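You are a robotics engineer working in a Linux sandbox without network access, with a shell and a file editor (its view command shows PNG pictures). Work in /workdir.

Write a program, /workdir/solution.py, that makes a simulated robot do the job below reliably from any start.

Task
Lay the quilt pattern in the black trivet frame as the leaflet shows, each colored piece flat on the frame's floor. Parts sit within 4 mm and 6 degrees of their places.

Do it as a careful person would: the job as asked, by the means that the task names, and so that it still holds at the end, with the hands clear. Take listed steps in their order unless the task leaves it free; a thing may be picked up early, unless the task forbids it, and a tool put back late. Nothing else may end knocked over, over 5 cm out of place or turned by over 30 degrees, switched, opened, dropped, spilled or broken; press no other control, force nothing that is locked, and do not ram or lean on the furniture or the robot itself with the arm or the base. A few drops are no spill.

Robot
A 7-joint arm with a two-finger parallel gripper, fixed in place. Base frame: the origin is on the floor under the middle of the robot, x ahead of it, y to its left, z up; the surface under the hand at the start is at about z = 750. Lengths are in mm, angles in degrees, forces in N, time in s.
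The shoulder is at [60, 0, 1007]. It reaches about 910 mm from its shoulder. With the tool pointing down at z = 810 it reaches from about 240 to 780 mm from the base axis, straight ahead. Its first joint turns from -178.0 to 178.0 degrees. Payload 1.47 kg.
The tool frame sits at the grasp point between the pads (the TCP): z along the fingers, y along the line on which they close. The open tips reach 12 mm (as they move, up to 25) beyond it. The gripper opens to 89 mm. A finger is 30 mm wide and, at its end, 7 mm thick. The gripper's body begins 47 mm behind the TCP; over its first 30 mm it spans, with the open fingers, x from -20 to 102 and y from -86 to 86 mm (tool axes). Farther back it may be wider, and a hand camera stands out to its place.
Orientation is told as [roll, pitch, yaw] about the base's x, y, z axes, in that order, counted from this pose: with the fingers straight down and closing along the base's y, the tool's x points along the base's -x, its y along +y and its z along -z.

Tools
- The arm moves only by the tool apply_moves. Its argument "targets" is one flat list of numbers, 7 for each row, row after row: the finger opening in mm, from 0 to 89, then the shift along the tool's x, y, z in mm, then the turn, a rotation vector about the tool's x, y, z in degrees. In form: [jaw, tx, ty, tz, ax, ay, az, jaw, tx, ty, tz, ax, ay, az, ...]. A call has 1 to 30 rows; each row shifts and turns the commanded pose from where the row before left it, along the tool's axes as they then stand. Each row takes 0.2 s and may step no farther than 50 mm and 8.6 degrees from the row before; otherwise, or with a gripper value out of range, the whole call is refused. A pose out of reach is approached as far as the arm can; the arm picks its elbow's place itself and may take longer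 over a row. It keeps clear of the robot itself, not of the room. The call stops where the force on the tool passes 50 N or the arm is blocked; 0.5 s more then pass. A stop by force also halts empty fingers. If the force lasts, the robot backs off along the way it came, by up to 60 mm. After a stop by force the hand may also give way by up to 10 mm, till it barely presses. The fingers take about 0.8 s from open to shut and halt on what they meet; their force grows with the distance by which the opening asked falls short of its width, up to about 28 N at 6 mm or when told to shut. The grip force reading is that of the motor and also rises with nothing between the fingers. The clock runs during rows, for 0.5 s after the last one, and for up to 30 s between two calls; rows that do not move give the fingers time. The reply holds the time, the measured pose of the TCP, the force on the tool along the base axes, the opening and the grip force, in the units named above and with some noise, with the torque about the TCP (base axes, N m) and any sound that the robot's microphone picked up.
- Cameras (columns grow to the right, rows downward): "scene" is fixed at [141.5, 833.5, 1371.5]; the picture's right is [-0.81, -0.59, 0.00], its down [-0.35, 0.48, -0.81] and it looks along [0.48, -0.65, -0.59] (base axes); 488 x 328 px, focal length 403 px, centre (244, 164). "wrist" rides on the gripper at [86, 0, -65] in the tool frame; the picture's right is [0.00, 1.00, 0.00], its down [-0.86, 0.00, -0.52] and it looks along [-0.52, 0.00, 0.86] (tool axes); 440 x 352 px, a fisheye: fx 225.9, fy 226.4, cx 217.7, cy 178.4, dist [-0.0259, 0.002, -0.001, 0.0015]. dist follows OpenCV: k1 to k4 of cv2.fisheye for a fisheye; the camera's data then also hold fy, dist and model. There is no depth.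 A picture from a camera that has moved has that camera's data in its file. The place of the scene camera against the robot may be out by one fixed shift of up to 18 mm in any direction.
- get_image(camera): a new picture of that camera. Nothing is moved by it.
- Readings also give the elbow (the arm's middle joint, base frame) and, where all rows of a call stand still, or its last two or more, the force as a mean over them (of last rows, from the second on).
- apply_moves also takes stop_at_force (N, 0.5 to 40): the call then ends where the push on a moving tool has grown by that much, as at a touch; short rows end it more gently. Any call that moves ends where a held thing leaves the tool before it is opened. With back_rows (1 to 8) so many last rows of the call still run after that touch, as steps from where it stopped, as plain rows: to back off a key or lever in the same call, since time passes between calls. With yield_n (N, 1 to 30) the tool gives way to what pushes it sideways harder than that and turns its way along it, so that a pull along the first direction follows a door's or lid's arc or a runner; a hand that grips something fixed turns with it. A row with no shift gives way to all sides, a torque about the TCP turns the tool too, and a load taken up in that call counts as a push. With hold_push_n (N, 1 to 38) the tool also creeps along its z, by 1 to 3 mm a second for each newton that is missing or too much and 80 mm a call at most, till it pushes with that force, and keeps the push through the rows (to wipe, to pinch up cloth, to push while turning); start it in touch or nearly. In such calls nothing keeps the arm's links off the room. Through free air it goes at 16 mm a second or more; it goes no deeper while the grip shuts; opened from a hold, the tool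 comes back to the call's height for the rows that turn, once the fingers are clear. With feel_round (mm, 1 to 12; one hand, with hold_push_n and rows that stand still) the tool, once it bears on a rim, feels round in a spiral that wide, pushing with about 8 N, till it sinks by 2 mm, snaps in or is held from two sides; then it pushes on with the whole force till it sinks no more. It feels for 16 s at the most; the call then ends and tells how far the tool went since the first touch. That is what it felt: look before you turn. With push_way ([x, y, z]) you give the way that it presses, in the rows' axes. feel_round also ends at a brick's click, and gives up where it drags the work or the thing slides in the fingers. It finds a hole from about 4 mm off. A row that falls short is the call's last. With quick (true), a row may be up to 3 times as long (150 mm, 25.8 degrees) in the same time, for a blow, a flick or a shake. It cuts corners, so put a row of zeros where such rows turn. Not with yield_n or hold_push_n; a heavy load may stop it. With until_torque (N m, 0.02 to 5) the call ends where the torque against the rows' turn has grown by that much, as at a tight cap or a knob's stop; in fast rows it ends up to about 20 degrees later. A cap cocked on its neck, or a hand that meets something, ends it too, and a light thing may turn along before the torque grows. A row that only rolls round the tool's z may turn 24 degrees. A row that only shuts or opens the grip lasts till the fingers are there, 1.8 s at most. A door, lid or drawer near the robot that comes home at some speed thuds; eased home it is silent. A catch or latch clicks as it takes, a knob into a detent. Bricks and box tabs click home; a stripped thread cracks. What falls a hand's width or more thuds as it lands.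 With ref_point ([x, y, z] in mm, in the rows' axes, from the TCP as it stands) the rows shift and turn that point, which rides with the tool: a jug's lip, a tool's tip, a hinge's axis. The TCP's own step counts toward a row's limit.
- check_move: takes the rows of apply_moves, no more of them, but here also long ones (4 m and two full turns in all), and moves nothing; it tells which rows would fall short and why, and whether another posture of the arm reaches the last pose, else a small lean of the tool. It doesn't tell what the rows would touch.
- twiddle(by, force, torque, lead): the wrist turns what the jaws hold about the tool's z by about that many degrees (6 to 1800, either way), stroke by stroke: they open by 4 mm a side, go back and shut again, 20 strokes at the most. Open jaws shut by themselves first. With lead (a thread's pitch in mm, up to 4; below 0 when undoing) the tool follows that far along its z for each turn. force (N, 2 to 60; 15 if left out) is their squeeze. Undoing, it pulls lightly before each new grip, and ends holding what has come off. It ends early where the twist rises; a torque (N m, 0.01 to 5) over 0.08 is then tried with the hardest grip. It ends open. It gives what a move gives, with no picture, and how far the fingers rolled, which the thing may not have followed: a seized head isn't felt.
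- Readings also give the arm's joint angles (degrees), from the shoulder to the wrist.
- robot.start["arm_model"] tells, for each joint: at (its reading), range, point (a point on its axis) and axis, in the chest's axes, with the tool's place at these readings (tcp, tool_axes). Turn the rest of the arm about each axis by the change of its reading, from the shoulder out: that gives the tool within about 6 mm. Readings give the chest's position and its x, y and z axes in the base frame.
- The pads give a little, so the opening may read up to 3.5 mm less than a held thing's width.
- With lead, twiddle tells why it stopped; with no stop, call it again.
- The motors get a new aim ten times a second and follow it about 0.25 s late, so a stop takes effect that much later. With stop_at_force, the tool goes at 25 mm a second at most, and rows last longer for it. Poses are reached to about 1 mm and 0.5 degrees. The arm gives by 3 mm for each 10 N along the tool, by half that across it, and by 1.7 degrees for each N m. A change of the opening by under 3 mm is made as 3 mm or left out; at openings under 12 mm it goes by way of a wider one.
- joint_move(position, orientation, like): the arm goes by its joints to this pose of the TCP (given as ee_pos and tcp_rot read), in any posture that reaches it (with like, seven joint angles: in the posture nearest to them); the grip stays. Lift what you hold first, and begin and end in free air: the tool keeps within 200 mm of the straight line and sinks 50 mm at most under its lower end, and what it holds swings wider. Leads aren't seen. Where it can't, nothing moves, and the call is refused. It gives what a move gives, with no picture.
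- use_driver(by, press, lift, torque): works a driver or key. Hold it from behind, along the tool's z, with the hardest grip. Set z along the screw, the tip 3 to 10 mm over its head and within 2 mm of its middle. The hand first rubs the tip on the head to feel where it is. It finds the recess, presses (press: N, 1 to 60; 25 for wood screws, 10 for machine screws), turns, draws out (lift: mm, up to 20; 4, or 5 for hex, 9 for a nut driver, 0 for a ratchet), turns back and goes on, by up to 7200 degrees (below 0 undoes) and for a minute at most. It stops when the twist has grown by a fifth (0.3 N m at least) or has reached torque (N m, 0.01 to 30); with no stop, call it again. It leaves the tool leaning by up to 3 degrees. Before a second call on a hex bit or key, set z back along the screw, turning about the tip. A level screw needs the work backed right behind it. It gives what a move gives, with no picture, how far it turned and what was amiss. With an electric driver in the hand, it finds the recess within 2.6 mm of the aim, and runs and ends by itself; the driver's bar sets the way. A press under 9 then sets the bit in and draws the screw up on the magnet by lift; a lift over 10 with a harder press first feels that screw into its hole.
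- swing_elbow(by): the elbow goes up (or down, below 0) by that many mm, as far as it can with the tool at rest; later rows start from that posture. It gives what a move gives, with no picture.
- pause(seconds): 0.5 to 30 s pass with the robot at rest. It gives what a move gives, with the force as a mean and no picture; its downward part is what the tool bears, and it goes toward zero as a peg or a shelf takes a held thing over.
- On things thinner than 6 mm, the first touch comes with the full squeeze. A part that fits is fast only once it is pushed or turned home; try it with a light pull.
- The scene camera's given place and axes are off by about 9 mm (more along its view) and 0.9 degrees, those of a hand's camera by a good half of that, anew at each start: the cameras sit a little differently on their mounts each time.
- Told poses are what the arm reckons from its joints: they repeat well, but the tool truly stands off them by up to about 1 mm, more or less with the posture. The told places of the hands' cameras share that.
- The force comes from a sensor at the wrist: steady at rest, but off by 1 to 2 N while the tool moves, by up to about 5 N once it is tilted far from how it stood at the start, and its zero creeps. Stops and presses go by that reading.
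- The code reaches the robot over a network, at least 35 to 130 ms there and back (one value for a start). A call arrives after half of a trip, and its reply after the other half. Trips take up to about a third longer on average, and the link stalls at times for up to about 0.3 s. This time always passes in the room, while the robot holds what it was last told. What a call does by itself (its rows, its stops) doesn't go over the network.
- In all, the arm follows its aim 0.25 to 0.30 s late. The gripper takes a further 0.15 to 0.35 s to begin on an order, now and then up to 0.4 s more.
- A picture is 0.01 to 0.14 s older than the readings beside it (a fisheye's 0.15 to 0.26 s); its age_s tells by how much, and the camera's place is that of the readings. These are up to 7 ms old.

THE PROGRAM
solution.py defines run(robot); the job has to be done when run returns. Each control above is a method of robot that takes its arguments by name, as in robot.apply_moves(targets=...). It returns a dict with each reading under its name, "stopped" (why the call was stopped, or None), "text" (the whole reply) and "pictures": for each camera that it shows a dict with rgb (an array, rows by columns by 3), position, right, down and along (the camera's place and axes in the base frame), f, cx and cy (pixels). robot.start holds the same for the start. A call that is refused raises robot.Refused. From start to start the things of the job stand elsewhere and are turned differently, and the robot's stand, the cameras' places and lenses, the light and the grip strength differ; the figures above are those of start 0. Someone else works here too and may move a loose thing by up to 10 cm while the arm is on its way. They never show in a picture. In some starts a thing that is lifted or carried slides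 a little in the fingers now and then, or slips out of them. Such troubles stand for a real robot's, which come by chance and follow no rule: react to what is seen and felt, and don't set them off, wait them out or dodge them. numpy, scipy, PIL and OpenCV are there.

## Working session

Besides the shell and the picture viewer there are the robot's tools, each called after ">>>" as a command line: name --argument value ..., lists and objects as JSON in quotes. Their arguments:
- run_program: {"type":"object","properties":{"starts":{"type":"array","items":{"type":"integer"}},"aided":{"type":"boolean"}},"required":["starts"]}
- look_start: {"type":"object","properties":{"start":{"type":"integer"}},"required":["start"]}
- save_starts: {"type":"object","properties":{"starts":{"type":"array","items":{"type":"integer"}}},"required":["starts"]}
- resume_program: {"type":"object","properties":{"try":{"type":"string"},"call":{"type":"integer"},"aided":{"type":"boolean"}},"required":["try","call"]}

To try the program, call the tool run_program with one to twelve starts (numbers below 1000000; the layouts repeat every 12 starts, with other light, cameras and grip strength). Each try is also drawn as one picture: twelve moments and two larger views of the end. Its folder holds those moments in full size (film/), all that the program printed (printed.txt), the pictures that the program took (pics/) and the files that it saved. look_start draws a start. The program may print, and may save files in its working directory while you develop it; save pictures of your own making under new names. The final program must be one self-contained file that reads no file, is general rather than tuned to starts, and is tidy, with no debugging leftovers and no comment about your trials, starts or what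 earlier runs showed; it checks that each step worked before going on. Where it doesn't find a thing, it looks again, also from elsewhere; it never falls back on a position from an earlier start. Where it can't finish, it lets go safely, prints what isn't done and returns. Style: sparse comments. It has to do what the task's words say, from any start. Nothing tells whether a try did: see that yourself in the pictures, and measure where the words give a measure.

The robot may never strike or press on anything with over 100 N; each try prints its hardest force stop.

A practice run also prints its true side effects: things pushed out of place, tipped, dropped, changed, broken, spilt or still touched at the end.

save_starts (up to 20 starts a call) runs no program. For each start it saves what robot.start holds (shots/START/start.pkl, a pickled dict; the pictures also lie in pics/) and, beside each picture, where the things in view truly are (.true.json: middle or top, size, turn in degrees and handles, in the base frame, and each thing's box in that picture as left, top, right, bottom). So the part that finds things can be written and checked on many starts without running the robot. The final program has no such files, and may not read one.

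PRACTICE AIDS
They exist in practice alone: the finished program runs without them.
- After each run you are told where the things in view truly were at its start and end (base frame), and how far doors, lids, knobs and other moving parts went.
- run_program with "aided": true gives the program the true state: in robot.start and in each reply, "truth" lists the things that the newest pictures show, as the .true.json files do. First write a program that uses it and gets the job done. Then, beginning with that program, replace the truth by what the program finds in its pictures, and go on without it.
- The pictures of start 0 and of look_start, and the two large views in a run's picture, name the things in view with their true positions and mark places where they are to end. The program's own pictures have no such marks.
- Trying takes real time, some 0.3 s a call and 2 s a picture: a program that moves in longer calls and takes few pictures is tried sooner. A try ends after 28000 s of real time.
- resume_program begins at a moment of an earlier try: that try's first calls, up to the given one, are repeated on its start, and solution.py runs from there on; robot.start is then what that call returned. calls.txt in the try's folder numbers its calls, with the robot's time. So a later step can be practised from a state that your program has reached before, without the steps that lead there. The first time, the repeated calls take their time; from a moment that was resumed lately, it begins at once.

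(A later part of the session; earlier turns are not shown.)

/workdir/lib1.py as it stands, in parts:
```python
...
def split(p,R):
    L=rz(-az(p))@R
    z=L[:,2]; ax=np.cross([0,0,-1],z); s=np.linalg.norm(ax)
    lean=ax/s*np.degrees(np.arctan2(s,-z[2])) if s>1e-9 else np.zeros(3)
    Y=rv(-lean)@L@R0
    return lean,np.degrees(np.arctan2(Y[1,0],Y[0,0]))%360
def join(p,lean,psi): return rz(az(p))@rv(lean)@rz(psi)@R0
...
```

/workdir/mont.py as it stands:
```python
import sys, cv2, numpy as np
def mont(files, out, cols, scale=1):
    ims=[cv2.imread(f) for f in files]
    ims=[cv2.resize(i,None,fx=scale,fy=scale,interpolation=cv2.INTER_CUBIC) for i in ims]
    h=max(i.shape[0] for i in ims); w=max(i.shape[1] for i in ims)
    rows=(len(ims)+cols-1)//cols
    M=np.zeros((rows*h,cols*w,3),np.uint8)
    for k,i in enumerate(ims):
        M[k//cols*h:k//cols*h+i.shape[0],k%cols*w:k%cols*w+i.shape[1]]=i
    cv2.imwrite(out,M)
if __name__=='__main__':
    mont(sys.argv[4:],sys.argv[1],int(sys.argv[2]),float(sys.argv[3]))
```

>>> run_program --starts '[0,1,2,3,4,5,6,7,8,9,10,11]' --aided true

```text
start 0: the program ran to its end; ended at 69 s after 42 calls; force stops 0; side effects: none; picture: runs/006_start0/film.png
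truly, at the start (base frame, mm): trivet frame middle [571.0, 110.0, 756.0], turned -90.0 degrees; square inlay block middle [683.0, -289.0, 763.0], turned 66.0 degrees; short inlay log middle [526.0, 257.0, 764.0], turned 84.0 degrees; long inlay log middle [573.0, -75.0, 764.0], turned -90.0 degrees; short inlay log middle [525.0, 467.0, 764.0], turned 143.0 degrees; long inlay log middle [670.0, 438.0, 764.0], turned -5.0 degrees; short inlay log middle [483.0, -250.0, 764.0], turned 103.0 degrees; long inlay log middle [601.0, 311.0, 764.0], turned -90.0 degrees; short inlay log middle [652.0, 245.0, 763.0], turned 82.0 degrees; long inlay log middle [704.0, -207.0, 764.0], turned 81.0 degrees; short inlay log middle [746.0, 379.0, 756.0], turned -103.0 degrees; long inlay log middle [684.0, 504.0, 764.0], turned -137.0 degrees; short inlay log middle [699.0, 335.0, 764.0], turned -90.0 degrees; long inlay log middle [632.0, -49.0, 764.0], turned 74.0 degrees; short inlay log middle [552.0, 343.0, 764.0], turned -90.0 degrees; long inlay log middle [565.0, -257.0, 764.0], turned -79.0 degrees
truly, at the end (base frame, mm): trivet frame middle [571.0, 110.0, 756.0], turned -90.0 degrees; short inlay log middle [526.0, 257.0, 764.0], turned 84.0 degrees; long inlay log middle [573.0, -75.0, 764.0], turned -90.0 degrees; short inlay log middle [525.0, 467.0, 764.0], turned 143.0 degrees; long inlay log middle [670.0, 438.0, 764.0], turned -5.0 degrees; short inlay log middle [483.0, -250.0, 764.0], turned 103.0 degrees; long inlay log middle [601.0, 311.0, 764.0], turned -90.0 degrees; short inlay log middle [652.0, 245.0, 763.0], turned 82.0 degrees; short inlay log middle [746.0, 379.0, 756.0], turned -103.0 degrees; long inlay log middle [684.0, 504.0, 764.0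], turned -137.0 degrees; short inlay log middle [699.0, 335.0, 764.0], turned -90.0 degrees; long inlay log middle [632.0, -49.0, 764.0], turned 74.0 degrees; short inlay log middle [552.0, 343.0, 764.0], turned -90.0 degrees; short inlay log middle [495.0, -137.0, 764.0], turned -115.0 degrees; long inlay log middle [540.0, 527.0, 759.0], turned -10.0 degrees; first log board middle [601.0, 380.0, 754.0], turned -90.0 degrees
touch [571. 110. 765.] err [ 0.1  1.  16.2] [ 0.14 -0.17  0.15] F [-0.6, -0.3, 0.8] w 16.1 0.0 q [0.9, 26.0, 11.7, 116.2, -8.1, 38.3, 5.6] t 48.9 stopped in row 13: the force on the tool changed by as much as was asked; the commanded pose now lies on the row's line, as far along as the tool got
touch [421. 110. 765.] err [-0.3  0.5 10.2] [ 0.12 -0.07 -0.35] F [0.0, 0.0, 0.4] w 16.1 0.0 q [0.5, 5.4, 16.0, 148.3, -3.1, 26.4, 2.7] t 56.7 stopped in row 15: the force on the tool changed by as much as was asked; the commanded pose now lies on the row's line, as far along as the tool got

start 1: the program ran to its end; ended at 70 s after 42 calls; force stops 0; side effects: none; picture: runs/006_start1/film.png
truly, at the start (base frame, mm): trivet frame middle [481.0, 102.0, 756.0], turned -150.0 degrees; square inlay block middle [632.0, -130.0, 764.0], turned -157.0 degrees; short inlay log middle [504.0, 274.0, 764.0], turned -90.0 degrees; long inlay log middle [461.0, -85.0, 758.0], turned 81.0 degrees; short inlay log middle [531.0, 523.0, 756.0], turned 175.0 degrees; long inlay log middle [706.0, 461.0, 764.0], turned 86.0 degrees; short inlay log middle [548.0, -303.0, 761.0], turned -133.0 degrees; long inlay log middle [602.0, 299.0, 764.0], turned -90.0 degrees; short inlay log middle [655.0, 247.0, 764.0], turned -107.0 degrees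; long inlay log middle [705.0, -185.0, 764.0], turned -161.0 degrees; short inlay log middle [650.0, 421.0, 764.0], turned -90.0 degrees; long inlay log middle [590.0, 420.0, 764.0], turned -89.0 degrees; short inlay log middle [700.0, 323.0, 764.0], turned -90.0 degrees; long inlay log middle [660.0, -40.0, 764.0], turned -132.0 degrees; short inlay log middle [553.0, 330.0, 764.0], turned -90.0 degrees; long inlay log middle [589.0, -189.0, 764.0], turned -90.0 degrees
truly, at the end (base frame, mm): trivet frame middle [481.0, 102.0, 756.0], turned -150.0 degrees; square inlay block middle [632.0, -130.0, 764.0], turned -157.0 degrees; short inlay log middle [504.0, 274.0, 764.0], turned -90.0 degrees; long inlay log middle [461.0, -85.0, 758.0], turned 81.0 degrees; short inlay log middle [531.0, 523.0, 756.0], turned 175.0 degrees; long inlay log middle [706.0, 461.0, 764.0], turned 86.0 degrees; short inlay log middle [548.0, -303.0, 761.0], turned -133.0 degrees; long inlay log middle [602.0, 299.0, 764.0], turned -90.0 degrees; short inlay log middle [655.0, 247.0, 764.0], turned -107.0 degrees; long inlay log middle [705.0, -185.0, 764.0], turned -161.0 degrees; short inlay log middle [650.0, 421.0, 764.0], turned -90.0 degrees; long inlay log middle [590.0, 420.0, 764.0], turned -89.0 degrees; short inlay log middle [700.0, 323.0, 764.0], turned -90.0 degrees; long inlay log middle [660.0, -40.0, 764.0], turned -132.0 degrees; short inlay log middle [553.0, 330.0, 764.0], turned -90.0 degrees; long inlay log middle [589.0, -189.0, 764.0], turned -90.0 degrees
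touch [481. 102. 765.] err [ 0.  -0.2 16.1] [0.1  0.02 0.58] F [-0.3, 0.0, 0.4] w 16.1 0.1 q [-9.4, 13.5, 22.3, 136.4, -9.6, 31.5, 6.4] t 50.1 stopped in row 13: the force on the tool changed by as much as was asked; the commanded pose now lies on the row's line, as far along as the tool got
touch [331. 102. 765.] err [-0.4  0.3 10.2] [-0.14  0.38 -0.53] F [0.0, -0.1, 0.5] w 16.1 0.0 q [-4.2, -10.1, 27.7, 165.1, 11.2, 24.6, -7.2] t 57.9 stopped in row 16: the force on the tool changed by as much as was asked; the commanded pose now lies on the row's line, as far along as the tool got

start 2: the program ran to its end; ended at 68 s after 42 calls; force stops 0; side effects: none; picture: runs/006_start2/film.png
truly, at the start (base frame, mm): trivet frame middle [582.0, 50.0, 756.0], turned 75.0 degrees; square inlay block middle [690.0, -321.0, 764.0], turned 45.0 degrees; short inlay log middle [530.0, 187.0, 758.0], turned 159.0 degrees; long inlay log middle [731.0, -145.0, 764.0], turned -132.0 degrees; short inlay log middle [806.0, 332.0, 756.0], turned 113.0 degrees; long inlay log middle [786.0, 424.0, 762.0], turned 162.0 degrees; short inlay log middle [754.0, -313.0, 764.0], turned -73.0 degrees; long inlay log middle [534.0, 239.0, 764.0], turned -174.0 degrees; short inlay log middle [700.0, 269.0, 764.0], turned -90.0 degrees; long inlay log middle [747.0, -227.0, 764.0], turned 44.0 degrees; short inlay log middle [630.0, 427.0, 764.0], turned -49.0 degrees; long inlay log middle [526.0, 467.0, 756.0], turned -177.0 degrees; short inlay log middle [650.0, 231.0, 764.0], turned -73.0 degrees; long inlay log middle [684.0, -173.0, 764.0], turned -92.0 degrees; short inlay log middle [602.0, 293.0, 764.0], turned -90.0 degrees; long inlay log middle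 [639.0, -269.0, 764.0], turned -101.0 degrees
truly, at the end (base frame, mm): trivet frame middle [582.0, 50.0, 756.0], turned 75.0 degrees; short inlay log middle [530.0, 187.0, 758.0], turned 159.0 degrees; short inlay log middle [806.0, 332.0, 756.0], turned 113.0 degrees; long inlay log middle [786.0, 424.0, 762.0], turned 162.0 degrees; long inlay log middle [534.0, 239.0, 764.0], turned -174.0 degrees; short inlay log middle [700.0, 269.0, 764.0], turned -90.0 degrees; short inlay log middle [630.0, 427.0, 764.0], turned -49.0 degrees; long inlay log middle [526.0, 467.0, 756.0], turned -177.0 degrees; short inlay log middle [650.0, 231.0, 764.0], turned -73.0 degrees; short inlay log middle [602.0, 293.0, 764.0], turned -90.0 degrees; short inlay log middle [535.0, -236.0, 764.0], turned 3.0 degrees; long inlay log middle [553.0, 359.0, 764.0], turned -90.0 degrees; first log board middle [651.0, 330.0, 754.0], turned -90.0 degrees; trivet leaflet middle [909.0, 68.0, 883.0], turned -88.0 degrees
touch [582.  50. 765.] err [-0.7  1.2 16.2] [0.2  0.02 0.13] F [-0.6, -0.1, 0.5] w 15.7 0.2 q [-1.7, 25.9, 7.5, 115.9, -5.0, 38.5, 3.4] t 48.9 stopped in row 12: the force on the tool changed by as much as was asked; the commanded pose now lies on the row's line, as far along as the tool got
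touch [432.  50. 765.] err [ 0.3  0.4 10.4] [-0.13  0.19 -0.25] F [-0.6, 0.1, 0.8] w 15.7 0.1 q [-2.2, 5.2, 9.6, 148.4, -2.0, 26.7, 1.8] t 56.4 stopped in row 15: the force on the tool changed by as much as was asked; the commanded pose now lies on the row's line, as far along as the tool got

start 3: the program ran to its end; ended at 70 s after 42 calls; force stops 0; side effects: none; picture: runs/006_start3/film.png
truly, at the start (base frame, mm): trivet frame middle [552.0, 106.0, 756.0], turned -92.0 degrees; square inlay block middle [572.0, -155.0, 764.0], turned 176.0 degrees; short inlay log middle [478.0, 283.0, 764.0], turned 67.0 degrees; long inlay log middle [579.0, -48.0, 764.0], turned 130.0 degrees; short inlay log middle [728.0, 516.0, 761.0], turned 23.0 degrees; long inlay log middle [512.0, 474.0, 764.0], turned 108.0 degrees; short inlay log middle [514.0, -262.0, 764.0], turned 27.0 degrees; long inlay log middle [601.0, 311.0, 764.0], turned -90.0 degrees; short inlay log middle [650.0, 319.0, 764.0], turned -90.0 degrees; long inlay log middle [690.0, -175.0, 764.0], turned -16.0 degrees; short inlay log middle [599.0, 462.0, 764.0], turned -1.0 degrees; long inlay log middle [554.0, 541.0, 761.0], turned -92.0 degrees; short inlay log middle [699.0, 335.0, 764.0], turned -90.0 degrees; long inlay log middle [637.0, -67.0, 764.0], turned -84.0 degrees; short inlay log middle [562.0, 271.0, 764.0], turned 86.0 degrees; long inlay log middle [682.0, -296.0, 761.0], turned 170.0 degrees
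truly, at the end (base frame, mm): trivet frame middle [552.0, 106.0, 756.0], turned -92.0 degrees; short inlay log middle [478.0, 283.0, 764.0], turned 67.0 degrees; short inlay log middle [728.0, 516.0, 761.0], turned 23.0 degrees; long inlay log middle [512.0, 474.0, 764.0], turned 108.0 degrees; long inlay log middle [601.0, 311.0, 764.0], turned -90.0 degrees; long inlay log middle [690.0, -175.0, 764.0], turned -16.0 degrees; short inlay log middle [599.0, 462.0, 764.0], turned -1.0 degrees; long inlay log middle [554.0, 541.0, 761.0], turned -92.0 degrees; short inlay log middle [699.0, 335.0, 764.0], turned -90.0 degrees; long inlay log middle [637.0, -67.0, 764.0], turned -84.0 degrees; short inlay log middle [562.0, 271.0, 764.0], turned 86.0 degrees; long inlay log middle [682.0, -296.0, 761.0], turned 170.0 degrees; long inlay log middle [464.0, 393.0, 758.0], turned 89.0 degrees; first log board middle [601.0, 380.0, 754.0], turned -90.0 degrees; trivet leaflet middle [857.0, 129.0, 883.0], turned -91.0 degrees
touch [552. 106. 765.] err [ 1.1  0.1 16.1] [-0.06 -0.22  0.04] F [-0.1, -0.2, 0.7] w 16.0 0.1 q [-4.1, 23.7, 16.6, 120.6, -11.2, 36.9, 7.9] t 49.0 stopped in row 13: the force on the tool changed by as much as was asked; the commanded pose now lies on the row's line, as far along as the tool got
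touch [402. 106. 765.] err [-0.4  0.5 10. ] [-0.12  0.07 -0.32] F [-0.3, -0.1, 0.8] w 16.0 0.0 q [-5.0, 2.6, 22.0, 152.1, -2.5, 25.6, 2.3] t 56.6 stopped in row 15: the force on the tool changed by as much as was asked; the commanded pose now lies on the row's line, as far along as the tool got

start 4: the program ran to its end; ended at 75 s after 50 calls; force stops 0; side effects: none; picture: runs/006_start4/film.png
truly, at the start (base frame, mm): trivet frame middle [622.0, 114.0, 756.0], turned -83.0 degrees; square inlay block middle [517.0, -296.0, 764.0], turned -12.0 degrees; short inlay log middle [489.0, 271.0, 764.0], turned -82.0 degrees; long inlay log middle [465.0, -125.0, 762.0], turned 66.0 degrees; short inlay log middle [655.0, 528.0, 761.0], turned -57.0 degrees; long inlay log middle [693.0, 469.0, 763.0], turned 24.0 degrees; short inlay log middle [663.0, -280.0, 764.0], turned -41.0 degrees; long inlay log middle [648.0, 238.0, 758.0], turned -178.0 degrees; short inlay log middle [642.0, 338.0, 764.0], turned -77.0 degrees; long inlay log middle [711.0, -184.0, 764.0], turned -44.0 degrees; short inlay log middle [523.0, 538.0, 756.0], turned 33.0 degrees; long inlay log middle [565.0, 429.0, 764.0], turned -82.0 degrees; short inlay log middle [676.0, 346.0, 764.0], turned -82.0 degrees; long inlay log middle [650.0, -59.0, 764.0], turned 132.0 degrees; short inlay log middle [529.0, 333.0, 764.0], turned -82.0 degrees; long inlay log middle [583.0, -213.0, 764.0], turned -82.0 degrees
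truly, at the end (base frame, mm): trivet frame middle [622.0, 114.0, 756.0], turned -83.0 degrees; square inlay block middle [517.0, -296.0, 764.0], turned -12.0 degrees; short inlay log middle [489.0, 271.0, 764.0], turned -82.0 degrees; long inlay log middle [465.0, -125.0, 762.0], turned 66.0 degrees; short inlay log middle [655.0, 528.0, 761.0], turned -57.0 degrees; long inlay log middle [693.0, 469.0, 763.0], turned 24.0 degrees; long inlay log middle [648.0, 238.0, 758.0], turned -178.0 degrees; short inlay log middle [642.0, 338.0, 764.0], turned -77.0 degrees; short inlay log middle [523.0, 538.0, 756.0], turned 33.0 degrees; long inlay log middle [565.0, 429.0, 764.0], turned -82.0 degrees; short inlay log middle [676.0, 346.0, 764.0], turned -82.0 degrees; long inlay log middle [650.0, -59.0, 764.0], turned 132.0 degrees; short inlay log middle [529.0, 333.0, 764.0], turned -82.0 degrees; long inlay log middle [583.0, -213.0, 764.0], turned -82.0 degrees; short inlay log middle [519.0, -155.0, 764.0], turned -82.0 degrees; long inlay log middle [471.0, 392.0, 764.0], turned -82.0 degrees
touch [622. 114. 765.] err [-0.1 -0.9 16.1] [0.   0.   0.03] F [-0.2, -0.2, 0.4] w 15.6 0.0 q [16.5, 33.5, -5.8, 103.1, 4.6, 43.6, -3.2] t 48.8 stopped in row 12: the force on the tool changed by as much as was asked; the commanded pose now lies on the row's line, as far along as the tool got
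touch [472. 114. 765.] err [-0.5 -0.1 10.4] [-0.25  0.14 -0.07] F [0.0, 0.1, 0.6] w 15.6 0.0 q [20.2, 12.6, -4.5, 137.7, 1.6, 30.0, -1.0] t 56.4 stopped in row 15: the force on the tool changed by as much as was asked; the commanded pose now lies on the row's line, as far along as the tool got

start 5: the program ran to its end; ended at 68 s after 42 calls; force stops 0; side effects: none; picture: runs/006_start5/film.png
truly, at the start (base frame, mm): trivet frame middle [487.0, 68.0, 756.0], turned 71.0 degrees; square inlay block middle [584.0, -325.0, 764.0], turned 2.0 degrees; short inlay log middle [503.0, 237.0, 764.0], turned -90.0 degrees; long inlay log middle [730.0, -137.0, 764.0], turned -10.0 degrees; short inlay log middle [470.0, 473.0, 758.0], turned -168.0 degrees; long inlay log middle [699.0, 399.0, 764.0], turned -90.0 degrees; short inlay log middle [660.0, -308.0, 764.0], turned -165.0 degrees; long inlay log middle [612.0, 269.0, 764.0], turned 104.0 degrees; short inlay log middle [699.0, 212.0, 764.0], turned 1.0 degrees; long inlay log middle [690.0, -204.0, 764.0], turned -90.0 degrees; short inlay log middle [650.0, 383.0, 764.0], turned -90.0 degrees; long inlay log middle [648.0, 477.0, 759.0], turned -15.0 degrees; short inlay log middle [721.0, 312.0, 764.0], turned 50.0 degrees; long inlay log middle [658.0, -80.0, 764.0], turned -174.0 degrees; short inlay log middle [552.0, 293.0, 764.0], turned -90.0 degrees; long inlay log middle [594.0, -224.0, 764.0], turned -100.0 degrees
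truly, at the end (base frame, mm): trivet frame middle [429.0, 70.0, 756.0], turned 70.0 degrees; square inlay block middle [584.0, -325.0, 764.0], turned 2.0 degrees; short inlay log middle [503.0, 237.0, 764.0], turned -90.0 degrees; long inlay log middle [730.0, -137.0, 764.0], turned -10.0 degrees; short inlay log middle [470.0, 473.0, 758.0], turned -168.0 degrees; long inlay log middle [699.0, 399.0, 764.0], turned -90.0 degrees; short inlay log middle [660.0, -308.0, 764.0], turned -165.0 degrees; long inlay log middle [612.0, 269.0, 764.0], turned 104.0 degrees; short inlay log middle [699.0, 212.0, 764.0], turned 1.0 degrees; long inlay log middle [690.0, -204.0, 764.0], turned -90.0 degrees; short inlay log middle [650.0, 383.0, 764.0], turned -90.0 degrees; long inlay log middle [648.0, 477.0, 759.0], turned -15.0 degrees; short inlay log middle [721.0, 312.0, 764.0], turned 50.0 degrees; long inlay log middle [658.0, -80.0, 764.0], turned -174.0 degrees; short inlay log middle [552.0, 293.0, 764.0], turned -90.0 degrees; long inlay log middle [594.0, -224.0, 764.0], turned -100.0 degrees
touch [487.  68. 765.] err [-0.3 -0.4 16. ] [0.08 0.11 0.25] F [0.1, 0.3, 1.0] w 16.4 0.1 q [-11.1, 13.2, 19.4, 136.6, -8.2, 31.3, 5.6] t 49.8 stopped in row 12: the force on the tool changed by as much as was asked; the commanded pose now lies on the row's line, as far along as the tool got
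touch [337.  68. 765.] err [ 0.6  0.5 22.6] [-0.39 -0.09 -0.39] F [-2.6, -0.5, 7.2] w 16.4 0.1 q [-6.1, -13.8, 22.9, 165.8, 10.9, 27.5, -6.9] t 56.2 stopped in row 9: the force on the tool changed by as much as was asked; the commanded pose now lies on the row's line, as far along as the tool got

start 6: the program ran to its end; ended at 77 s after 50 calls; force stops 0; side effects: none; picture: runs/006_start6/film.png
truly, at the start (base frame, mm): trivet frame middle [512.0, 107.0, 756.0], turned -16.0 degrees; square inlay block middle [696.0, -264.0, 764.0], turned -13.0 degrees; short inlay log middle [467.0, 256.0, 759.0], turned -94.0 degrees; long inlay log middle [455.0, -168.0, 758.0], turned 82.0 degrees; short inlay log middle [472.0, 537.0, 756.0], turned 139.0 degrees; long inlay log middle [732.0, 438.0, 763.0], turned 6.0 degrees; short inlay log middle [643.0, -225.0, 764.0], turned 37.0 degrees; long inlay log middle [601.0, 311.0, 764.0], turned -90.0 degrees; short inlay log middle [650.0, 319.0, 764.0], turned -90.0 degrees; long inlay log middle [714.0, -146.0, 764.0], turned -96.0 degrees; short inlay log middle [696.0, 497.0, 764.0], turned -153.0 degrees; long inlay log middle [572.0, 461.0, 764.0], turned 76.0 degrees; short inlay log middle [723.0, 361.0, 764.0], turned -127.0 degrees; long inlay log middle [686.0, -34.0, 764.0], turned -49.0 degrees; short inlay log middle [553.0, 308.0, 764.0], turned -89.0 degrees; long inlay log middle [529.0, -284.0, 764.0], turned -6.0 degrees
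truly, at the end (base frame, mm): trivet frame middle [512.0, 107.0, 756.0], turned -16.0 degrees; short inlay log middle [467.0, 256.0, 759.0], turned -94.0 degrees; long inlay log middle [455.0, -168.0, 758.0], turned 82.0 degrees; short inlay log middle [472.0, 537.0, 756.0], turned 139.0 degrees; long inlay log middle [732.0, 438.0, 763.0], turned 6.0 degrees; long inlay log middle [601.0, 311.0, 764.0], turned -90.0 degrees; short inlay log middle [650.0, 319.0, 764.0], turned -90.0 degrees; long inlay log middle [714.0, -146.0, 764.0], turned -96.0 degrees; short inlay log middle [696.0, 497.0, 764.0], turned -153.0 degrees; long inlay log middle [572.0, 461.0, 764.0], turned 76.0 degrees; short inlay log middle [723.0, 361.0, 764.0], turned -127.0 degrees; short inlay log middle [553.0, 308.0, 764.0], turned -89.0 degrees; long inlay log middle [529.0, -284.0, 764.0], turned -6.0 degrees; short inlay log middle [517.0, -131.0, 764.0], turned -90.0 degrees; long inlay log middle [503.0, 409.0, 764.0], turned -90.0 degrees; first log board middle [601.0, 380.0, 754.0], turned -90.0 degrees
touch [512. 107. 765.] err [ 0.5 -1.1 16.1] [-0.32  0.03  0.18] F [-0.3, -0.2, 0.6] w 16.1 0.0 q [-8.3, 18.4, 21.2, 129.4, -12.2, 34.1, 8.7] t 49.2 stopped in row 13: the force on the tool changed by as much as was asked; the commanded pose now lies on the row's line, as far along as the tool got
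touch [362. 107. 765.] err [-0.7 -0.1 10.2] [ 0.07 -0.19 -0.31] F [-0.1, -0.3, 0.9] w 16.1 0.1 q [-7.0, -4.3, 27.6, 159.8, 4.8, 24.0, -3.1] t 56.8 stopped in row 15: the force on the tool changed by as much as was asked; the commanded pose now lies on the row's line, as far along as the tool got

start 7: the program ran to its end; ended at 71 s after 42 calls; force stops 0; side effects: none; picture: runs/006_start7/film.png
truly, at the start (base frame, mm): trivet frame middle [607.0, 124.0, 756.0], turned -179.0 degrees; square inlay block middle [688.0, -301.0, 761.0], turned -119.0 degrees; short inlay log middle [547.0, 267.0, 764.0], turned -171.0 degrees; long inlay log middle [538.0, -103.0, 764.0], turned -168.0 degrees; short inlay log middle [574.0, 431.0, 764.0], turned 170.0 degrees; long inlay log middle [756.0, 470.0, 756.0], turned 103.0 degrees; short inlay log middle [623.0, -271.0, 764.0], turned 126.0 degrees; long inlay log middle [630.0, 358.0, 764.0], turned -170.0 degrees; short inlay log middle [677.0, 232.0, 758.0], turned 180.0 degrees; long inlay log middle [689.0, -179.0, 764.0], turned 66.0 degrees; short inlay log middle [650.0, 433.0, 764.0], turned -90.0 degrees; long inlay log middle [731.0, 543.0, 756.0], turned -15.0 degrees; short inlay log middle [699.0, 335.0, 764.0], turned -90.0 degrees; long inlay log middle [484.0, -63.0, 764.0], turned 91.0 degrees; short inlay log middle [520.0, 349.0, 764.0], turned 167.0 degrees; long inlay log middle [512.0, -180.0, 764.0], turned 172.0 degrees
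truly, at the end (base frame, mm): trivet frame middle [607.0, 124.0, 756.0], turned -179.0 degrees; square inlay block middle [688.0, -301.0, 761.0], turned -119.0 degrees; short inlay log middle [547.0, 267.0, 764.0], turned -171.0 degrees; short inlay log middle [574.0, 431.0, 764.0], turned 170.0 degrees; long inlay log middle [756.0, 470.0, 756.0], turned 103.0 degrees; short inlay log middle [623.0, -271.0, 764.0], turned 126.0 degrees; long inlay log middle [630.0, 358.0, 764.0], turned -170.0 degrees; short inlay log middle [677.0, 232.0, 758.0], turned 180.0 degrees; long inlay log middle [689.0, -179.0, 764.0], turned 66.0 degrees; short inlay log middle [650.0, 433.0, 764.0], turned -90.0 degrees; long inlay log middle [731.0, 543.0, 756.0], turned -15.0 degrees; short inlay log middle [699.0, 335.0, 764.0], turned -90.0 degrees; long inlay log middle [484.0, -63.0, 764.0], turned 91.0 degrees; short inlay log middle [520.0, 349.0, 764.0], turned 167.0 degrees; long inlay log middle [512.0, -180.0, 764.0], turned 172.0 degrees; short inlay log middle [490.0, -266.0, 764.0], turned 46.0 degrees
touch [607. 124. 765.] err [-0.5  1.8 16.3] [ 0.1   0.02 -0.17] F [-0.5, 0.1, 0.6] w 16.3 0.0 q [5.3, 31.7, 8.3, 106.4, -6.3, 42.4, 4.5] t 49.7 stopped in row 13: the force on the tool changed by as much as was asked; the commanded pose now lies on the row's line, as far along as the tool got
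touch [457. 124. 765.] err [ 0.  -0.5 10.4] [0.19 0.06 0.15] F [0.2, -0.1, -0.1] w 16.3 0.0 q [5.1, 11.1, 11.6, 140.2, -4.2, 28.9, 2.7] t 57.5 stopped in row 16: the force on the tool changed by as much as was asked; the commanded pose now lies on the row's line, as far along as the tool got

start 8: the program ran to its end; ended at 65 s after 38 calls; force stops 0; side effects: none; picture: runs/006_start8/film.png
truly, at the start (base frame, mm): trivet frame middle [634.0, 70.0, 756.0], turned 158.0 degrees; square inlay block middle [651.0, -355.0, 756.0], turned 4.0 degrees; short inlay log middle [515.0, 270.0, 764.0], turned -13.0 degrees; long inlay log middle [631.0, -121.0, 764.0], turned -152.0 degrees; short inlay log middle [638.0, 488.0, 756.0], turned 2.0 degrees; long inlay log middle [744.0, 393.0, 761.0], turned -146.0 degrees; short inlay log middle [499.0, -348.0, 756.0], turned 173.0 degrees; long inlay log middle [605.0, 239.0, 764.0], turned -109.0 degrees; short inlay log middle [650.0, 269.0, 764.0], turned -90.0 degrees; long inlay log middle [696.0, -194.0, 764.0], turned -90.0 degrees; short inlay log middle [637.0, 409.0, 764.0], turned 89.0 degrees; long inlay log middle [601.0, 383.0, 764.0], turned -90.0 degrees; short inlay log middle [699.0, 285.0, 764.0], turned -90.0 degrees; long inlay log middle [729.0, -311.0, 764.0], turned -83.0 degrees; short inlay log middle [552.0, 293.0, 764.0], turned -90.0 degrees; long inlay log middle [584.0, -232.0, 764.0], turned -90.0 degrees
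truly, at the end (base frame, mm): trivet frame middle [634.0, 70.0, 756.0], turned 158.0 degrees; square inlay block middle [651.0, -355.0, 756.0], turned 4.0 degrees; short inlay log middle [515.0, 270.0, 764.0], turned -13.0 degrees; long inlay log middle [631.0, -121.0, 764.0], turned -152.0 degrees; short inlay log middle [638.0, 488.0, 756.0], turned 2.0 degrees; long inlay log middle [744.0, 393.0, 761.0], turned -146.0 degrees; short inlay log middle [650.0, 269.0, 764.0], turned -90.0 degrees; long inlay log middle [696.0, -194.0, 764.0], turned -90.0 degrees; short inlay log middle [637.0, 409.0, 764.0], turned 89.0 degrees; long inlay log middle [601.0, 383.0, 764.0], turned -90.0 degrees; short inlay log middle [699.0, 285.0, 764.0], turned -90.0 degrees; long inlay log middle [729.0, -311.0, 764.0], turned -83.0 degrees; short inlay log middle [552.0, 293.0, 764.0], turned -90.0 degrees; short inlay log middle [491.0, -180.0, 764.0], turned 9.0 degrees; long inlay log middle [468.0, 428.0, 764.0], turned 45.0 degrees; first log board middle [601.0, 330.0, 754.0], turned -90.0 degrees
touch [634.  70. 765.] err [ 0.3  2.6 16.1] [ 0.11 -0.09  0.25] F [-0.7, 0.2, 0.9] w 15.6 0.2 q [2.4, 34.4, 5.4, 101.6, -4.3, 44.1, 2.7] t 50.1 stopped in row 13: the force on the tool changed by as much as was asked; the commanded pose now lies on the row's line, as far along as the tool got
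touch [484.  70. 765.] err [-0.2  0.4 10.1] [ 0.16  0.23 -0.07] F [-0.6, 0.0, 0.0] w 15.6 0.1 q [1.9, 13.1, 7.2, 137.2, -2.9, 30.1, 2.2] t 57.8 stopped in row 15: the force on the tool changed by as much as was asked; the commanded pose now lies on the row's line, as far along as the tool got

start 9: the program ran to its end; ended at 76 s after 50 calls; force stops 0; side effects: none; picture: runs/006_start9/film.png
truly, at the start (base frame, mm): trivet frame middle [622.0, 83.0, 756.0], turned -170.0 degrees; square inlay block middle [708.0, -238.0, 764.0], turned -164.0 degrees; short inlay log middle [517.0, 235.0, 763.0], turned -53.0 degrees; long inlay log middle [655.0, -142.0, 764.0], turned -19.0 degrees; short inlay log middle [545.0, 332.0, 764.0], turned -25.0 degrees; long inlay log middle [617.0, 483.0, 761.0], turned 109.0 degrees; short inlay log middle [539.0, -178.0, 764.0], turned -103.0 degrees; long inlay log middle [648.0, 266.0, 764.0], turned -94.0 degrees; short inlay log middle [693.0, 283.0, 764.0], turned 91.0 degrees; long inlay log middle [699.0, -286.0, 764.0], turned 12.0 degrees; short inlay log middle [524.0, 380.0, 764.0], turned 6.0 degrees; long inlay log middle [655.0, 387.0, 764.0], turned -94.0 degrees; short inlay log middle [747.0, 283.0, 764.0], turned -94.0 degrees; long inlay log middle [761.0, -114.0, 764.0], turned 97.0 degrees; short inlay log middle [601.0, 300.0, 764.0], turned -94.0 degrees; long inlay log middle [567.0, -349.0, 762.0], turned -166.0 degrees
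truly, at the end (base frame, mm): trivet frame middle [622.0, 83.0, 756.0], turned -170.0 degrees; square inlay block middle [708.0, -238.0, 764.0], turned -164.0 degrees; long inlay log middle [655.0, -142.0, 764.0], turned -19.0 degrees; short inlay log middle [545.0, 332.0, 764.0], turned -25.0 degrees; long inlay log middle [617.0, 483.0, 761.0], turned 109.0 degrees; long inlay log middle [648.0, 266.0, 764.0], turned -94.0 degrees; short inlay log middle [693.0, 283.0, 764.0], turned 91.0 degrees; long inlay log middle [699.0, -286.0, 764.0], turned 12.0 degrees; short inlay log middle [524.0, 380.0, 764.0], turned 6.0 degrees; long inlay log middle [655.0, 387.0, 764.0], turned -94.0 degrees; short inlay log middle [747.0, 283.0, 764.0], turned -94.0 degrees; long inlay log middle [761.0, -114.0, 764.0], turned 97.0 degrees; short inlay log middle [601.0, 300.0, 764.0], turned -94.0 degrees; long inlay log middle [567.0, -349.0, 762.0], turned -166.0 degrees; short inlay log middle [576.0, -182.0, 764.0], turned -89.0 degrees; long inlay log middle [753.0, 472.0, 763.0], turned 85.0 degrees
touch [622.  83. 765.] err [-0.8  1.5 16.2] [0.2  0.03 0.2 ] F [-0.5, -0.1, 0.4] w 16.5 0.1 q [4.1, 32.6, 5.0, 104.6, -3.7, 43.0, 2.3] t 49.4 stopped in row 13: the force on the tool changed by as much as was asked; the commanded pose now lies on the row's line, as far along as the tool got
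touch [472.  83. 765.] err [-0.8  0.1 10. ] [-0.2  -0.04 -0.09] F [-0.6, -0.5, 0.6] w 16.5 0.0 q [4.4, 11.5, 6.8, 139.5, -3.1, 29.2, 2.5] t 57.0 stopped in row 15: the force on the tool changed by as much as was asked; the commanded pose now lies on the row's line, as far along as the tool got

start 10: the program ran to its end; ended at 65 s after 38 calls; force stops 0; side effects: none; picture: runs/006_start10/film.png
truly, at the start (base frame, mm): trivet frame middle [578.0, 91.0, 756.0], turned -108.0 degrees; square inlay block middle [503.0, -290.0, 764.0], turned -85.0 degrees; short inlay log middle [486.0, 280.0, 764.0], turned 6.0 degrees; long inlay log middle [723.0, -101.0, 764.0], turned 20.0 degrees; short inlay log middle [744.0, 385.0, 761.0], turned -20.0 degrees; long inlay log middle [505.0, 536.0, 756.0], turned -165.0 degrees; short inlay log middle [662.0, -205.0, 764.0], turned 4.0 degrees; long inlay log middle [594.0, 343.0, 764.0], turned 112.0 degrees; short inlay log middle [655.0, 256.0, 764.0], turned 117.0 degrees; long inlay log middle [713.0, -287.0, 764.0], turned -56.0 degrees; short inlay log middle [723.0, 535.0, 761.0], turned -110.0 degrees; long inlay log middle [602.0, 451.0, 764.0], turned 102.0 degrees; short inlay log middle [699.0, 335.0, 764.0], turned -90.0 degrees; long inlay log middle [486.0, -93.0, 764.0], turned -88.0 degrees; short inlay log middle [552.0, 343.0, 764.0], turned -90.0 degrees; long inlay log middle [587.0, -290.0, 764.0], turned -142.0 degrees
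truly, at the end (base frame, mm): trivet frame middle [578.0, 91.0, 756.0], turned -108.0 degrees; square inlay block middle [503.0, -290.0, 764.0], turned -85.0 degrees; short inlay log middle [486.0, 280.0, 764.0], turned 6.0 degrees; long inlay log middle [723.0, -101.0, 764.0], turned 20.0 degrees; short inlay log middle [744.0, 385.0, 761.0], turned -20.0 degrees; long inlay log middle [505.0, 536.0, 756.0], turned -165.0 degrees; short inlay log middle [662.0, -205.0, 764.0], turned 4.0 degrees; long inlay log middle [594.0, 343.0, 764.0], turned 112.0 degrees; short inlay log middle [655.0, 256.0, 764.0], turned 117.0 degrees; long inlay log middle [713.0, -287.0, 764.0], turned -56.0 degrees; short inlay log middle [723.0, 535.0, 761.0], turned -110.0 degrees; long inlay log middle [602.0, 451.0, 764.0], turned 102.0 degrees; short inlay log middle [699.0, 335.0, 764.0], turned -90.0 degrees; long inlay log middle [486.0, -93.0, 764.0], turned -88.0 degrees; short inlay log middle [552.0, 343.0, 764.0], turned -90.0 degrees; long inlay log middle [587.0, -290.0, 764.0], turned -142.0 degrees
touch [578.  91. 765.] err [ 0.9 -0.4 17.1] [-0.28 -0.15  0.24] F [-0.1, 0.3, 0.4] w 15.7 0.0 q [12.7, 26.0, -2.8, 115.3, 1.5, 38.7, -1.2] t 49.9 stopped in row 12: the force on the tool changed by as much as was asked; the commanded pose now lies on the row's line, as far along as the tool got
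touch [428.  91. 765.] err [ 0.3 -0.3 10.6] [ 0.12 -0.07  0.01] F [0.1, 0.1, 0.4] w 15.7 0.1 q [14.8, 5.4, -1.0, 147.9, 0.4, 26.6, -0.4] t 57.5 stopped in row 15: the force on the tool changed by as much as was asked; the commanded pose now lies on the row's line, as far along as the tool got

start 11: the program ran to its end; ended at 72 s after 46 calls; force stops 0; side effects: none; picture: runs/006_start11/film.png
truly, at the start (base frame, mm): trivet frame middle [508.0, 98.0, 756.0], turned 75.0 degrees; square inlay block middle [496.0, -166.0, 764.0], turned -78.0 degrees; short inlay log middle [625.0, 248.0, 762.0], turned -72.0 degrees; long inlay log middle [583.0, -97.0, 764.0], turned 160.0 degrees; short inlay log middle [526.0, 541.0, 756.0], turned 75.0 degrees; long inlay log middle [627.0, 524.0, 761.0], turned -49.0 degrees; short inlay log middle [590.0, -240.0, 764.0], turned -41.0 degrees; long inlay log middle [601.0, 311.0, 764.0], turned -90.0 degrees; short inlay log middle [650.0, 319.0, 764.0], turned -90.0 degrees; long inlay log middle [713.0, -229.0, 764.0], turned 115.0 degrees; short inlay log middle [737.0, 485.0, 763.0], turned -159.0 degrees; long inlay log middle [601.0, 433.0, 764.0], turned -90.0 degrees; short inlay log middle [701.0, 282.0, 764.0], turned 65.0 degrees; long inlay log middle [644.0, -123.0, 764.0], turned -89.0 degrees; short inlay log middle [552.0, 343.0, 764.0], turned -90.0 degrees; long inlay log middle [557.0, -290.0, 764.0], turned -1.0 degrees
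truly, at the end (base frame, mm): trivet frame middle [508.0, 98.0, 756.0], turned 75.0 degrees; square inlay block middle [496.0, -166.0, 764.0], turned -78.0 degrees; short inlay log middle [625.0, 248.0, 762.0], turned -72.0 degrees; long inlay log middle [583.0, -97.0, 764.0], turned 160.0 degrees; short inlay log middle [526.0, 541.0, 756.0], turned 75.0 degrees; long inlay log middle [627.0, 524.0, 761.0], turned -49.0 degrees; short inlay log middle [590.0, -240.0, 764.0], turned -41.0 degrees; long inlay log middle [601.0, 311.0, 764.0], turned -90.0 degrees; short inlay log middle [650.0, 319.0, 764.0], turned -90.0 degrees; long inlay log middle [713.0, -229.0, 764.0], turned 115.0 degrees; short inlay log middle [737.0, 485.0, 763.0], turned -159.0 degrees; long inlay log middle [601.0, 433.0, 764.0], turned -90.0 degrees; short inlay log middle [701.0, 282.0, 764.0], turned 65.0 degrees; long inlay log middle [644.0, -123.0, 764.0], turned -89.0 degrees; short inlay log middle [552.0, 343.0, 764.0], turned -90.0 degrees; long inlay log middle [557.0, -290.0, 764.0], turned -1.0 degrees
touch [508.  98. 765.] err [ 0.2 -0.5 16.2] [-0.06 -0.22 -0.14] F [-0.1, 0.0, 0.2] w 16.0 0.1 q [-10.3, 17.4, 22.1, 131.0, -12.0, 33.2, 8.8] t 50.4 stopped in row 12: the force on the tool changed by as much as was asked; the commanded pose now lies on the row's line, as far along as the tool got
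touch [358.  98. 765.] err [ 0.1 -0.2 10.5] [0.03 0.22 0.2 ] F [0.2, -0.1, 0.8] w 16.0 0.0 q [-8.7, -5.4, 28.2, 160.6, 6.4, 24.4, -4.8] t 58.1 stopped in row 15: the force on the tool changed by as much as was asked; the commanded pose now lies on the row's line, as far along as the tool got
```

```bash
cd /workdir
python3 mont.py v/a.png 5 0.85 $(for s in 1 5 9 7; do ls runs/006_start$s/pics/*wrist.png | sed -n '2,6p'; done)
```

```text
(no output)
```

View /workdir/v/a.png

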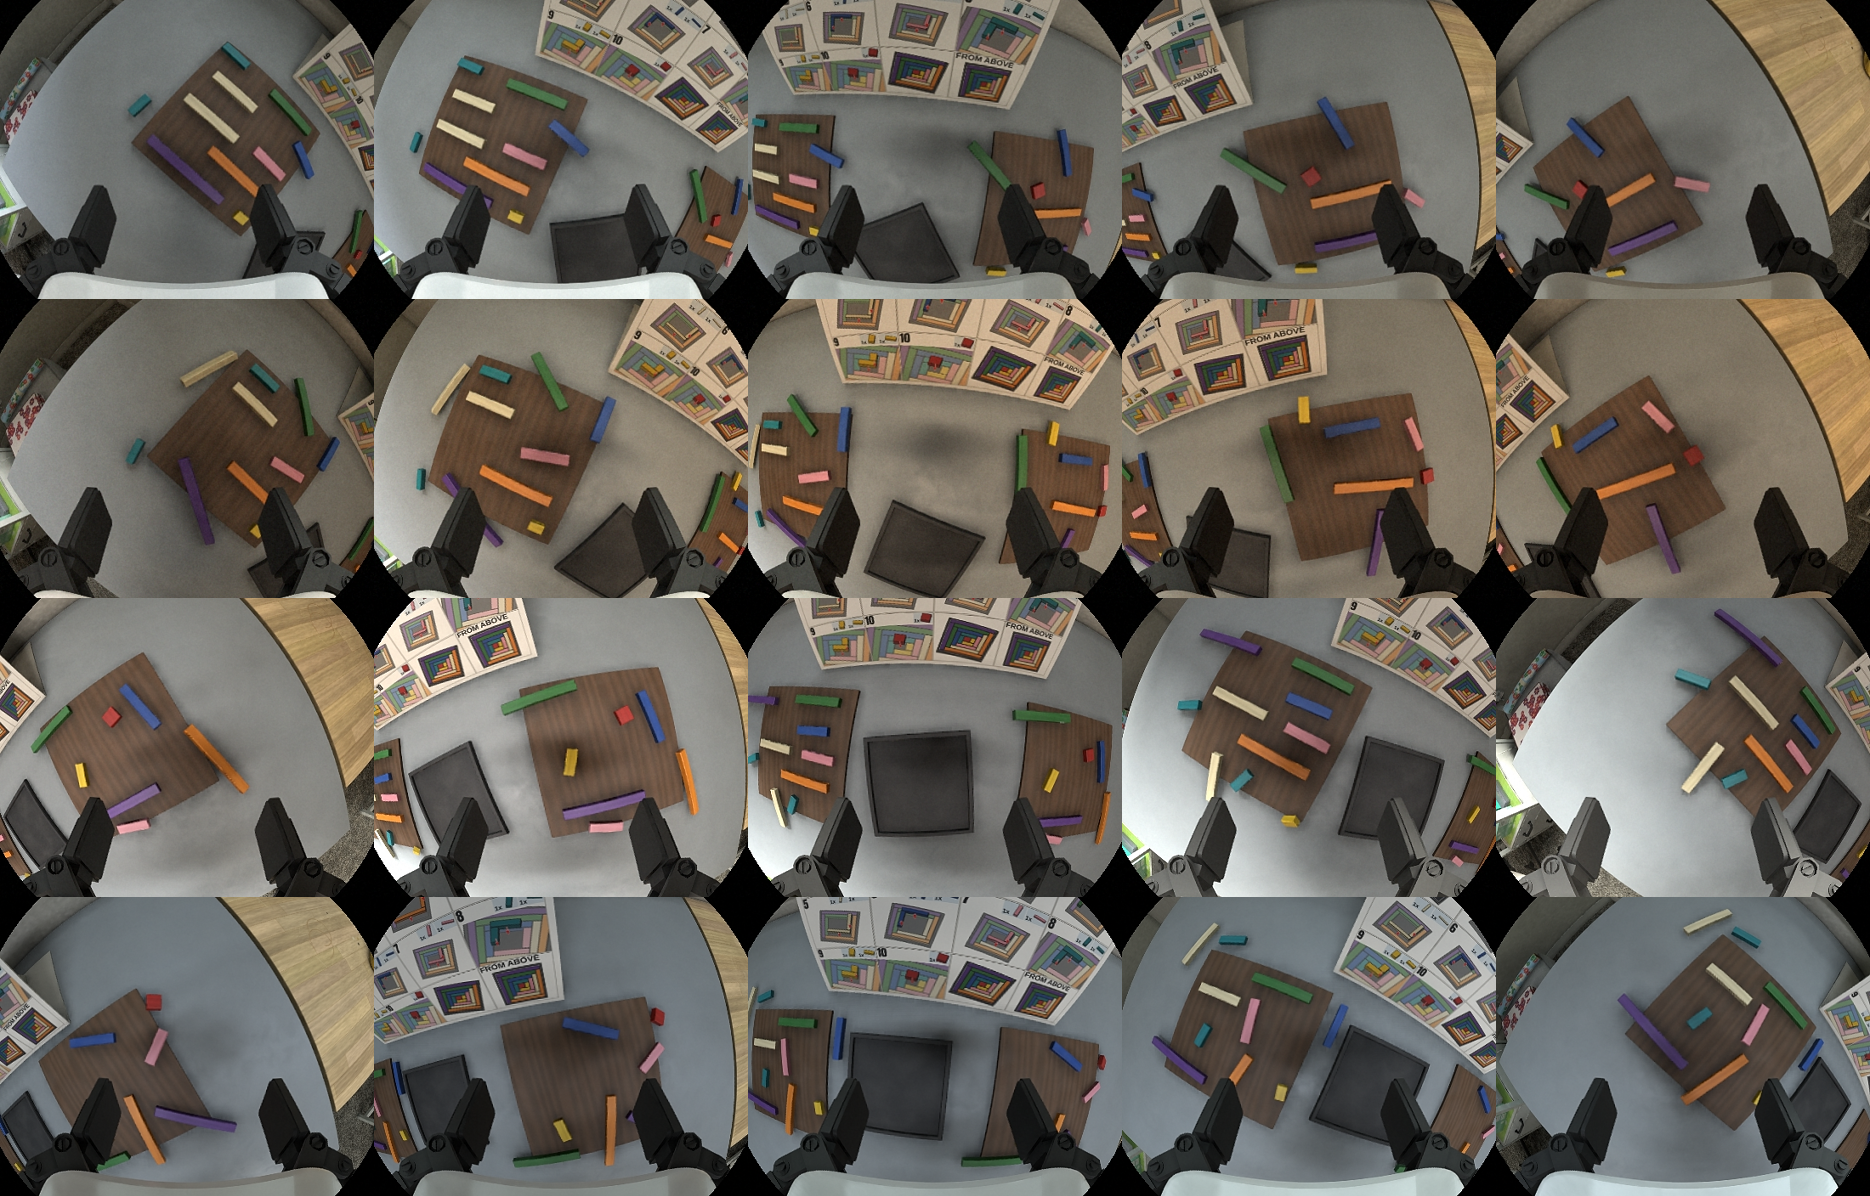

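```bash
cd /workdir; mkdir -p src; cat > src/a_geom.py <<'E'
"""Lays the log cabin quilt pattern in the trivet frame, in the leaflet's order."""
import cv2
import numpy as np
from scipy.spatial.transform import Rotation

X, Y, Z = np.eye(3)
DOWN = np.diag([-1.0, 1.0, -1.0])
SHOULDER = np.array([60.0, 0.0, 1007.0])


def turn(v):
    return cv2.Rodrigues(np.radians(np.asarray(v, float)))[0]


def rz(angle):
    return turn(Z * angle)


def rotvec(R):
    return Rotation.from_matrix(R).as_rotvec(degrees=True)


def norm(v):
    return float(np.linalg.norm(v))


def unit(v):
    return v / np.maximum(np.linalg.norm(v, axis=-1, keepdims=True), 1e-9)


def heading(v):
    return float(np.degrees(np.arctan2(v[1], v[0])))


def wrap(angle, period=360.0):
    return (angle + period / 2) % period - period / 2


def angle_between(a, b):
    return float(np.degrees(np.arccos(np.clip(unit(a) @ unit(b), -1, 1))))


SIGNS = np.array([[x, y, z] for x in (-1, 1) for y in (-1, 1) for z in (-1, 1)], float)


class Box:
    """A cuboid: middle c, axes R (as columns) and half sizes."""

    def __init__(self, c, R, half):
        self.c, self.R, self.half = np.array(c, float), np.array(R, float), np.array(half, float)

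    def world(self, points):
        return points @ self.R.T + self.c

    def local(self, points):
        return (points - self.c) @ self.R

    def corners(self):
        return self.world(SIGNS * self.half)

    def grown(self, by):
        return Box(self.c, self.R, self.half + by)

    def carried(self, p, R):
        return Box(p + R @ self.c, R @ self.R, self.half)

    def seen_from(self, p, R):
        return Box(R.T @ (self.c - p), R.T @ self.R, self.half)

    def stepped(self, d):
        return Box(self.c + d[:3], self.R @ turn(d[3:6]), self.half)

    def distance(self, points):
        q = np.abs(self.local(points)) - self.half
        return np.linalg.norm(np.maximum(q, 0), axis=-1) + np.minimum(q.max(-1), 0)

    def blocks(self, origin, points):
        o, d = self.local(origin), (points - origin) @ self.R
        d = np.where(np.abs(d) < 1e-9, 1e-9, d)
        a, b = (-self.half - o) / d, (self.half - o) / d
        near, far = np.minimum(a, b).max(-1), np.maximum(a, b).min(-1)
        return (near < far) & (near < 1) & (far > 0)

    @property
    def yaw(self):
        return heading(self.R[:, 0])

    @property
    def tilt(self):
        return float(np.degrees(np.arccos(min(1.0, abs(self.R[2, 2])))))


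def span(x, y, z):
    lo, hi = np.sort([x, y, z], axis=1).T
    return Box((lo + hi) / 2, np.eye(3), (hi - lo) / 2)


def tip_length(jaw):
    return float(np.interp(jaw, [0, 16, 24, 32, 50, 70, 89], [24.6, 25.25, 25.2, 24.8, 23.0, 18.8, 12.4]))


def hand_boxes(jaw):
    """Finger ends, finger roots, knuckles and body in the tool frame."""
    tip, inner = tip_length(jaw), jaw / 2
    boxes = []
    for s in (-1, 1):
        boxes += [span((-15, 15), (s * inner, s * (inner + 7)), (tip - 20, tip)),
                  span((-16, 16), (s * inner, s * (inner + 15)), (tip - 50, tip - 18)),
                  span((-19, 19), (s * (inner - 1), s * (inner + 27)), (tip - 70, tip - 43)),
                  span((-19, 19), (s * 8, s * (52 + 0.39 * jaw)), (-85, tip - 62))]
    return boxes + [span((-22, 22), (-52, 52), (-100, -46)), span((-38, 38), (-50, 50), (-160, -75))]


E
cat > dev.py <<'E'
import pickle,glob,numpy as np,cv2
np.set_printoptions(precision=2,suppress=True,linewidth=200)
def build(*parts):
    return ''.join(open(f).read() for f in sorted(glob.glob('/workdir/src/*.py')) if not parts or f.split('/')[-1][0] in parts)
def load(s,run='006'):
    L=pickle.load(open(f'/workdir/runs/{run}_start{s}/log.pkl','rb'))
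    out=[];last=None;truth=None
    for t,r in L:
        if t=='truth': truth=r; continue
        if 'ee_pos' in r: last=r
        elif 'pictures' in r and 'wrist' in r['pictures']: out.append((t,r['pictures']['wrist'],last,r.get('truth')))
    return out,truth
E
cat > t1.py <<'E'
from dev import *
exec(build('a'))
from scipy.optimize import least_squares
out,truth=load(0)
w=out[0][1]
Rt=Rotation.from_euler('xyz',out[0][2]['tcp_rot'],degrees=True).as_matrix()@DOWN
acc=[]
for s in range(12):
    for t,w,l,_ in load(s)[0]:
        Rt=Rotation.from_euler('xyz',l['tcp_rot'],degrees=True).as_matrix()@DOWN
        acc.append([*(Rt.T@w['along']),*(Rt.T@w['right']),*(Rt.T@(w['position']-np.array(l['ee_pos'])))])
np.set_printoptions(precision=4)
print(np.mean(acc,0),np.std(acc,0)); print(w['along'],w['dist'],str(_)[:300])
E
python3 t1.py
```

```text
[ -0.517   -0.0003   0.856   -0.0005   1.      -0.      86.1501   0.0458 -64.4434] [0.0009 0.001  0.0005 0.001  0.     0.0009 0.3773 0.3402 0.1945]
[-0.011  -0.0148 -0.9998] [-0.0259  0.002  -0.001   0.0015] [{'name': 'trivet frame', 'centre': [508.0, 98.0, 756.0], 'size': [170.0, 170.0, 12.0], 'yaw': 75.0, 'tilt': 0, 'foot_top_z': [750.0, 762.0]}, {'name': 'square inlay block', 'centre': [496.0, -166.0, 764.0], 'size': [24.0, 24.0, 13.0], 'yaw': -78.0, 'tilt': 0, 'foot_top_z': [758.0, 771.0]}, {'name':
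```

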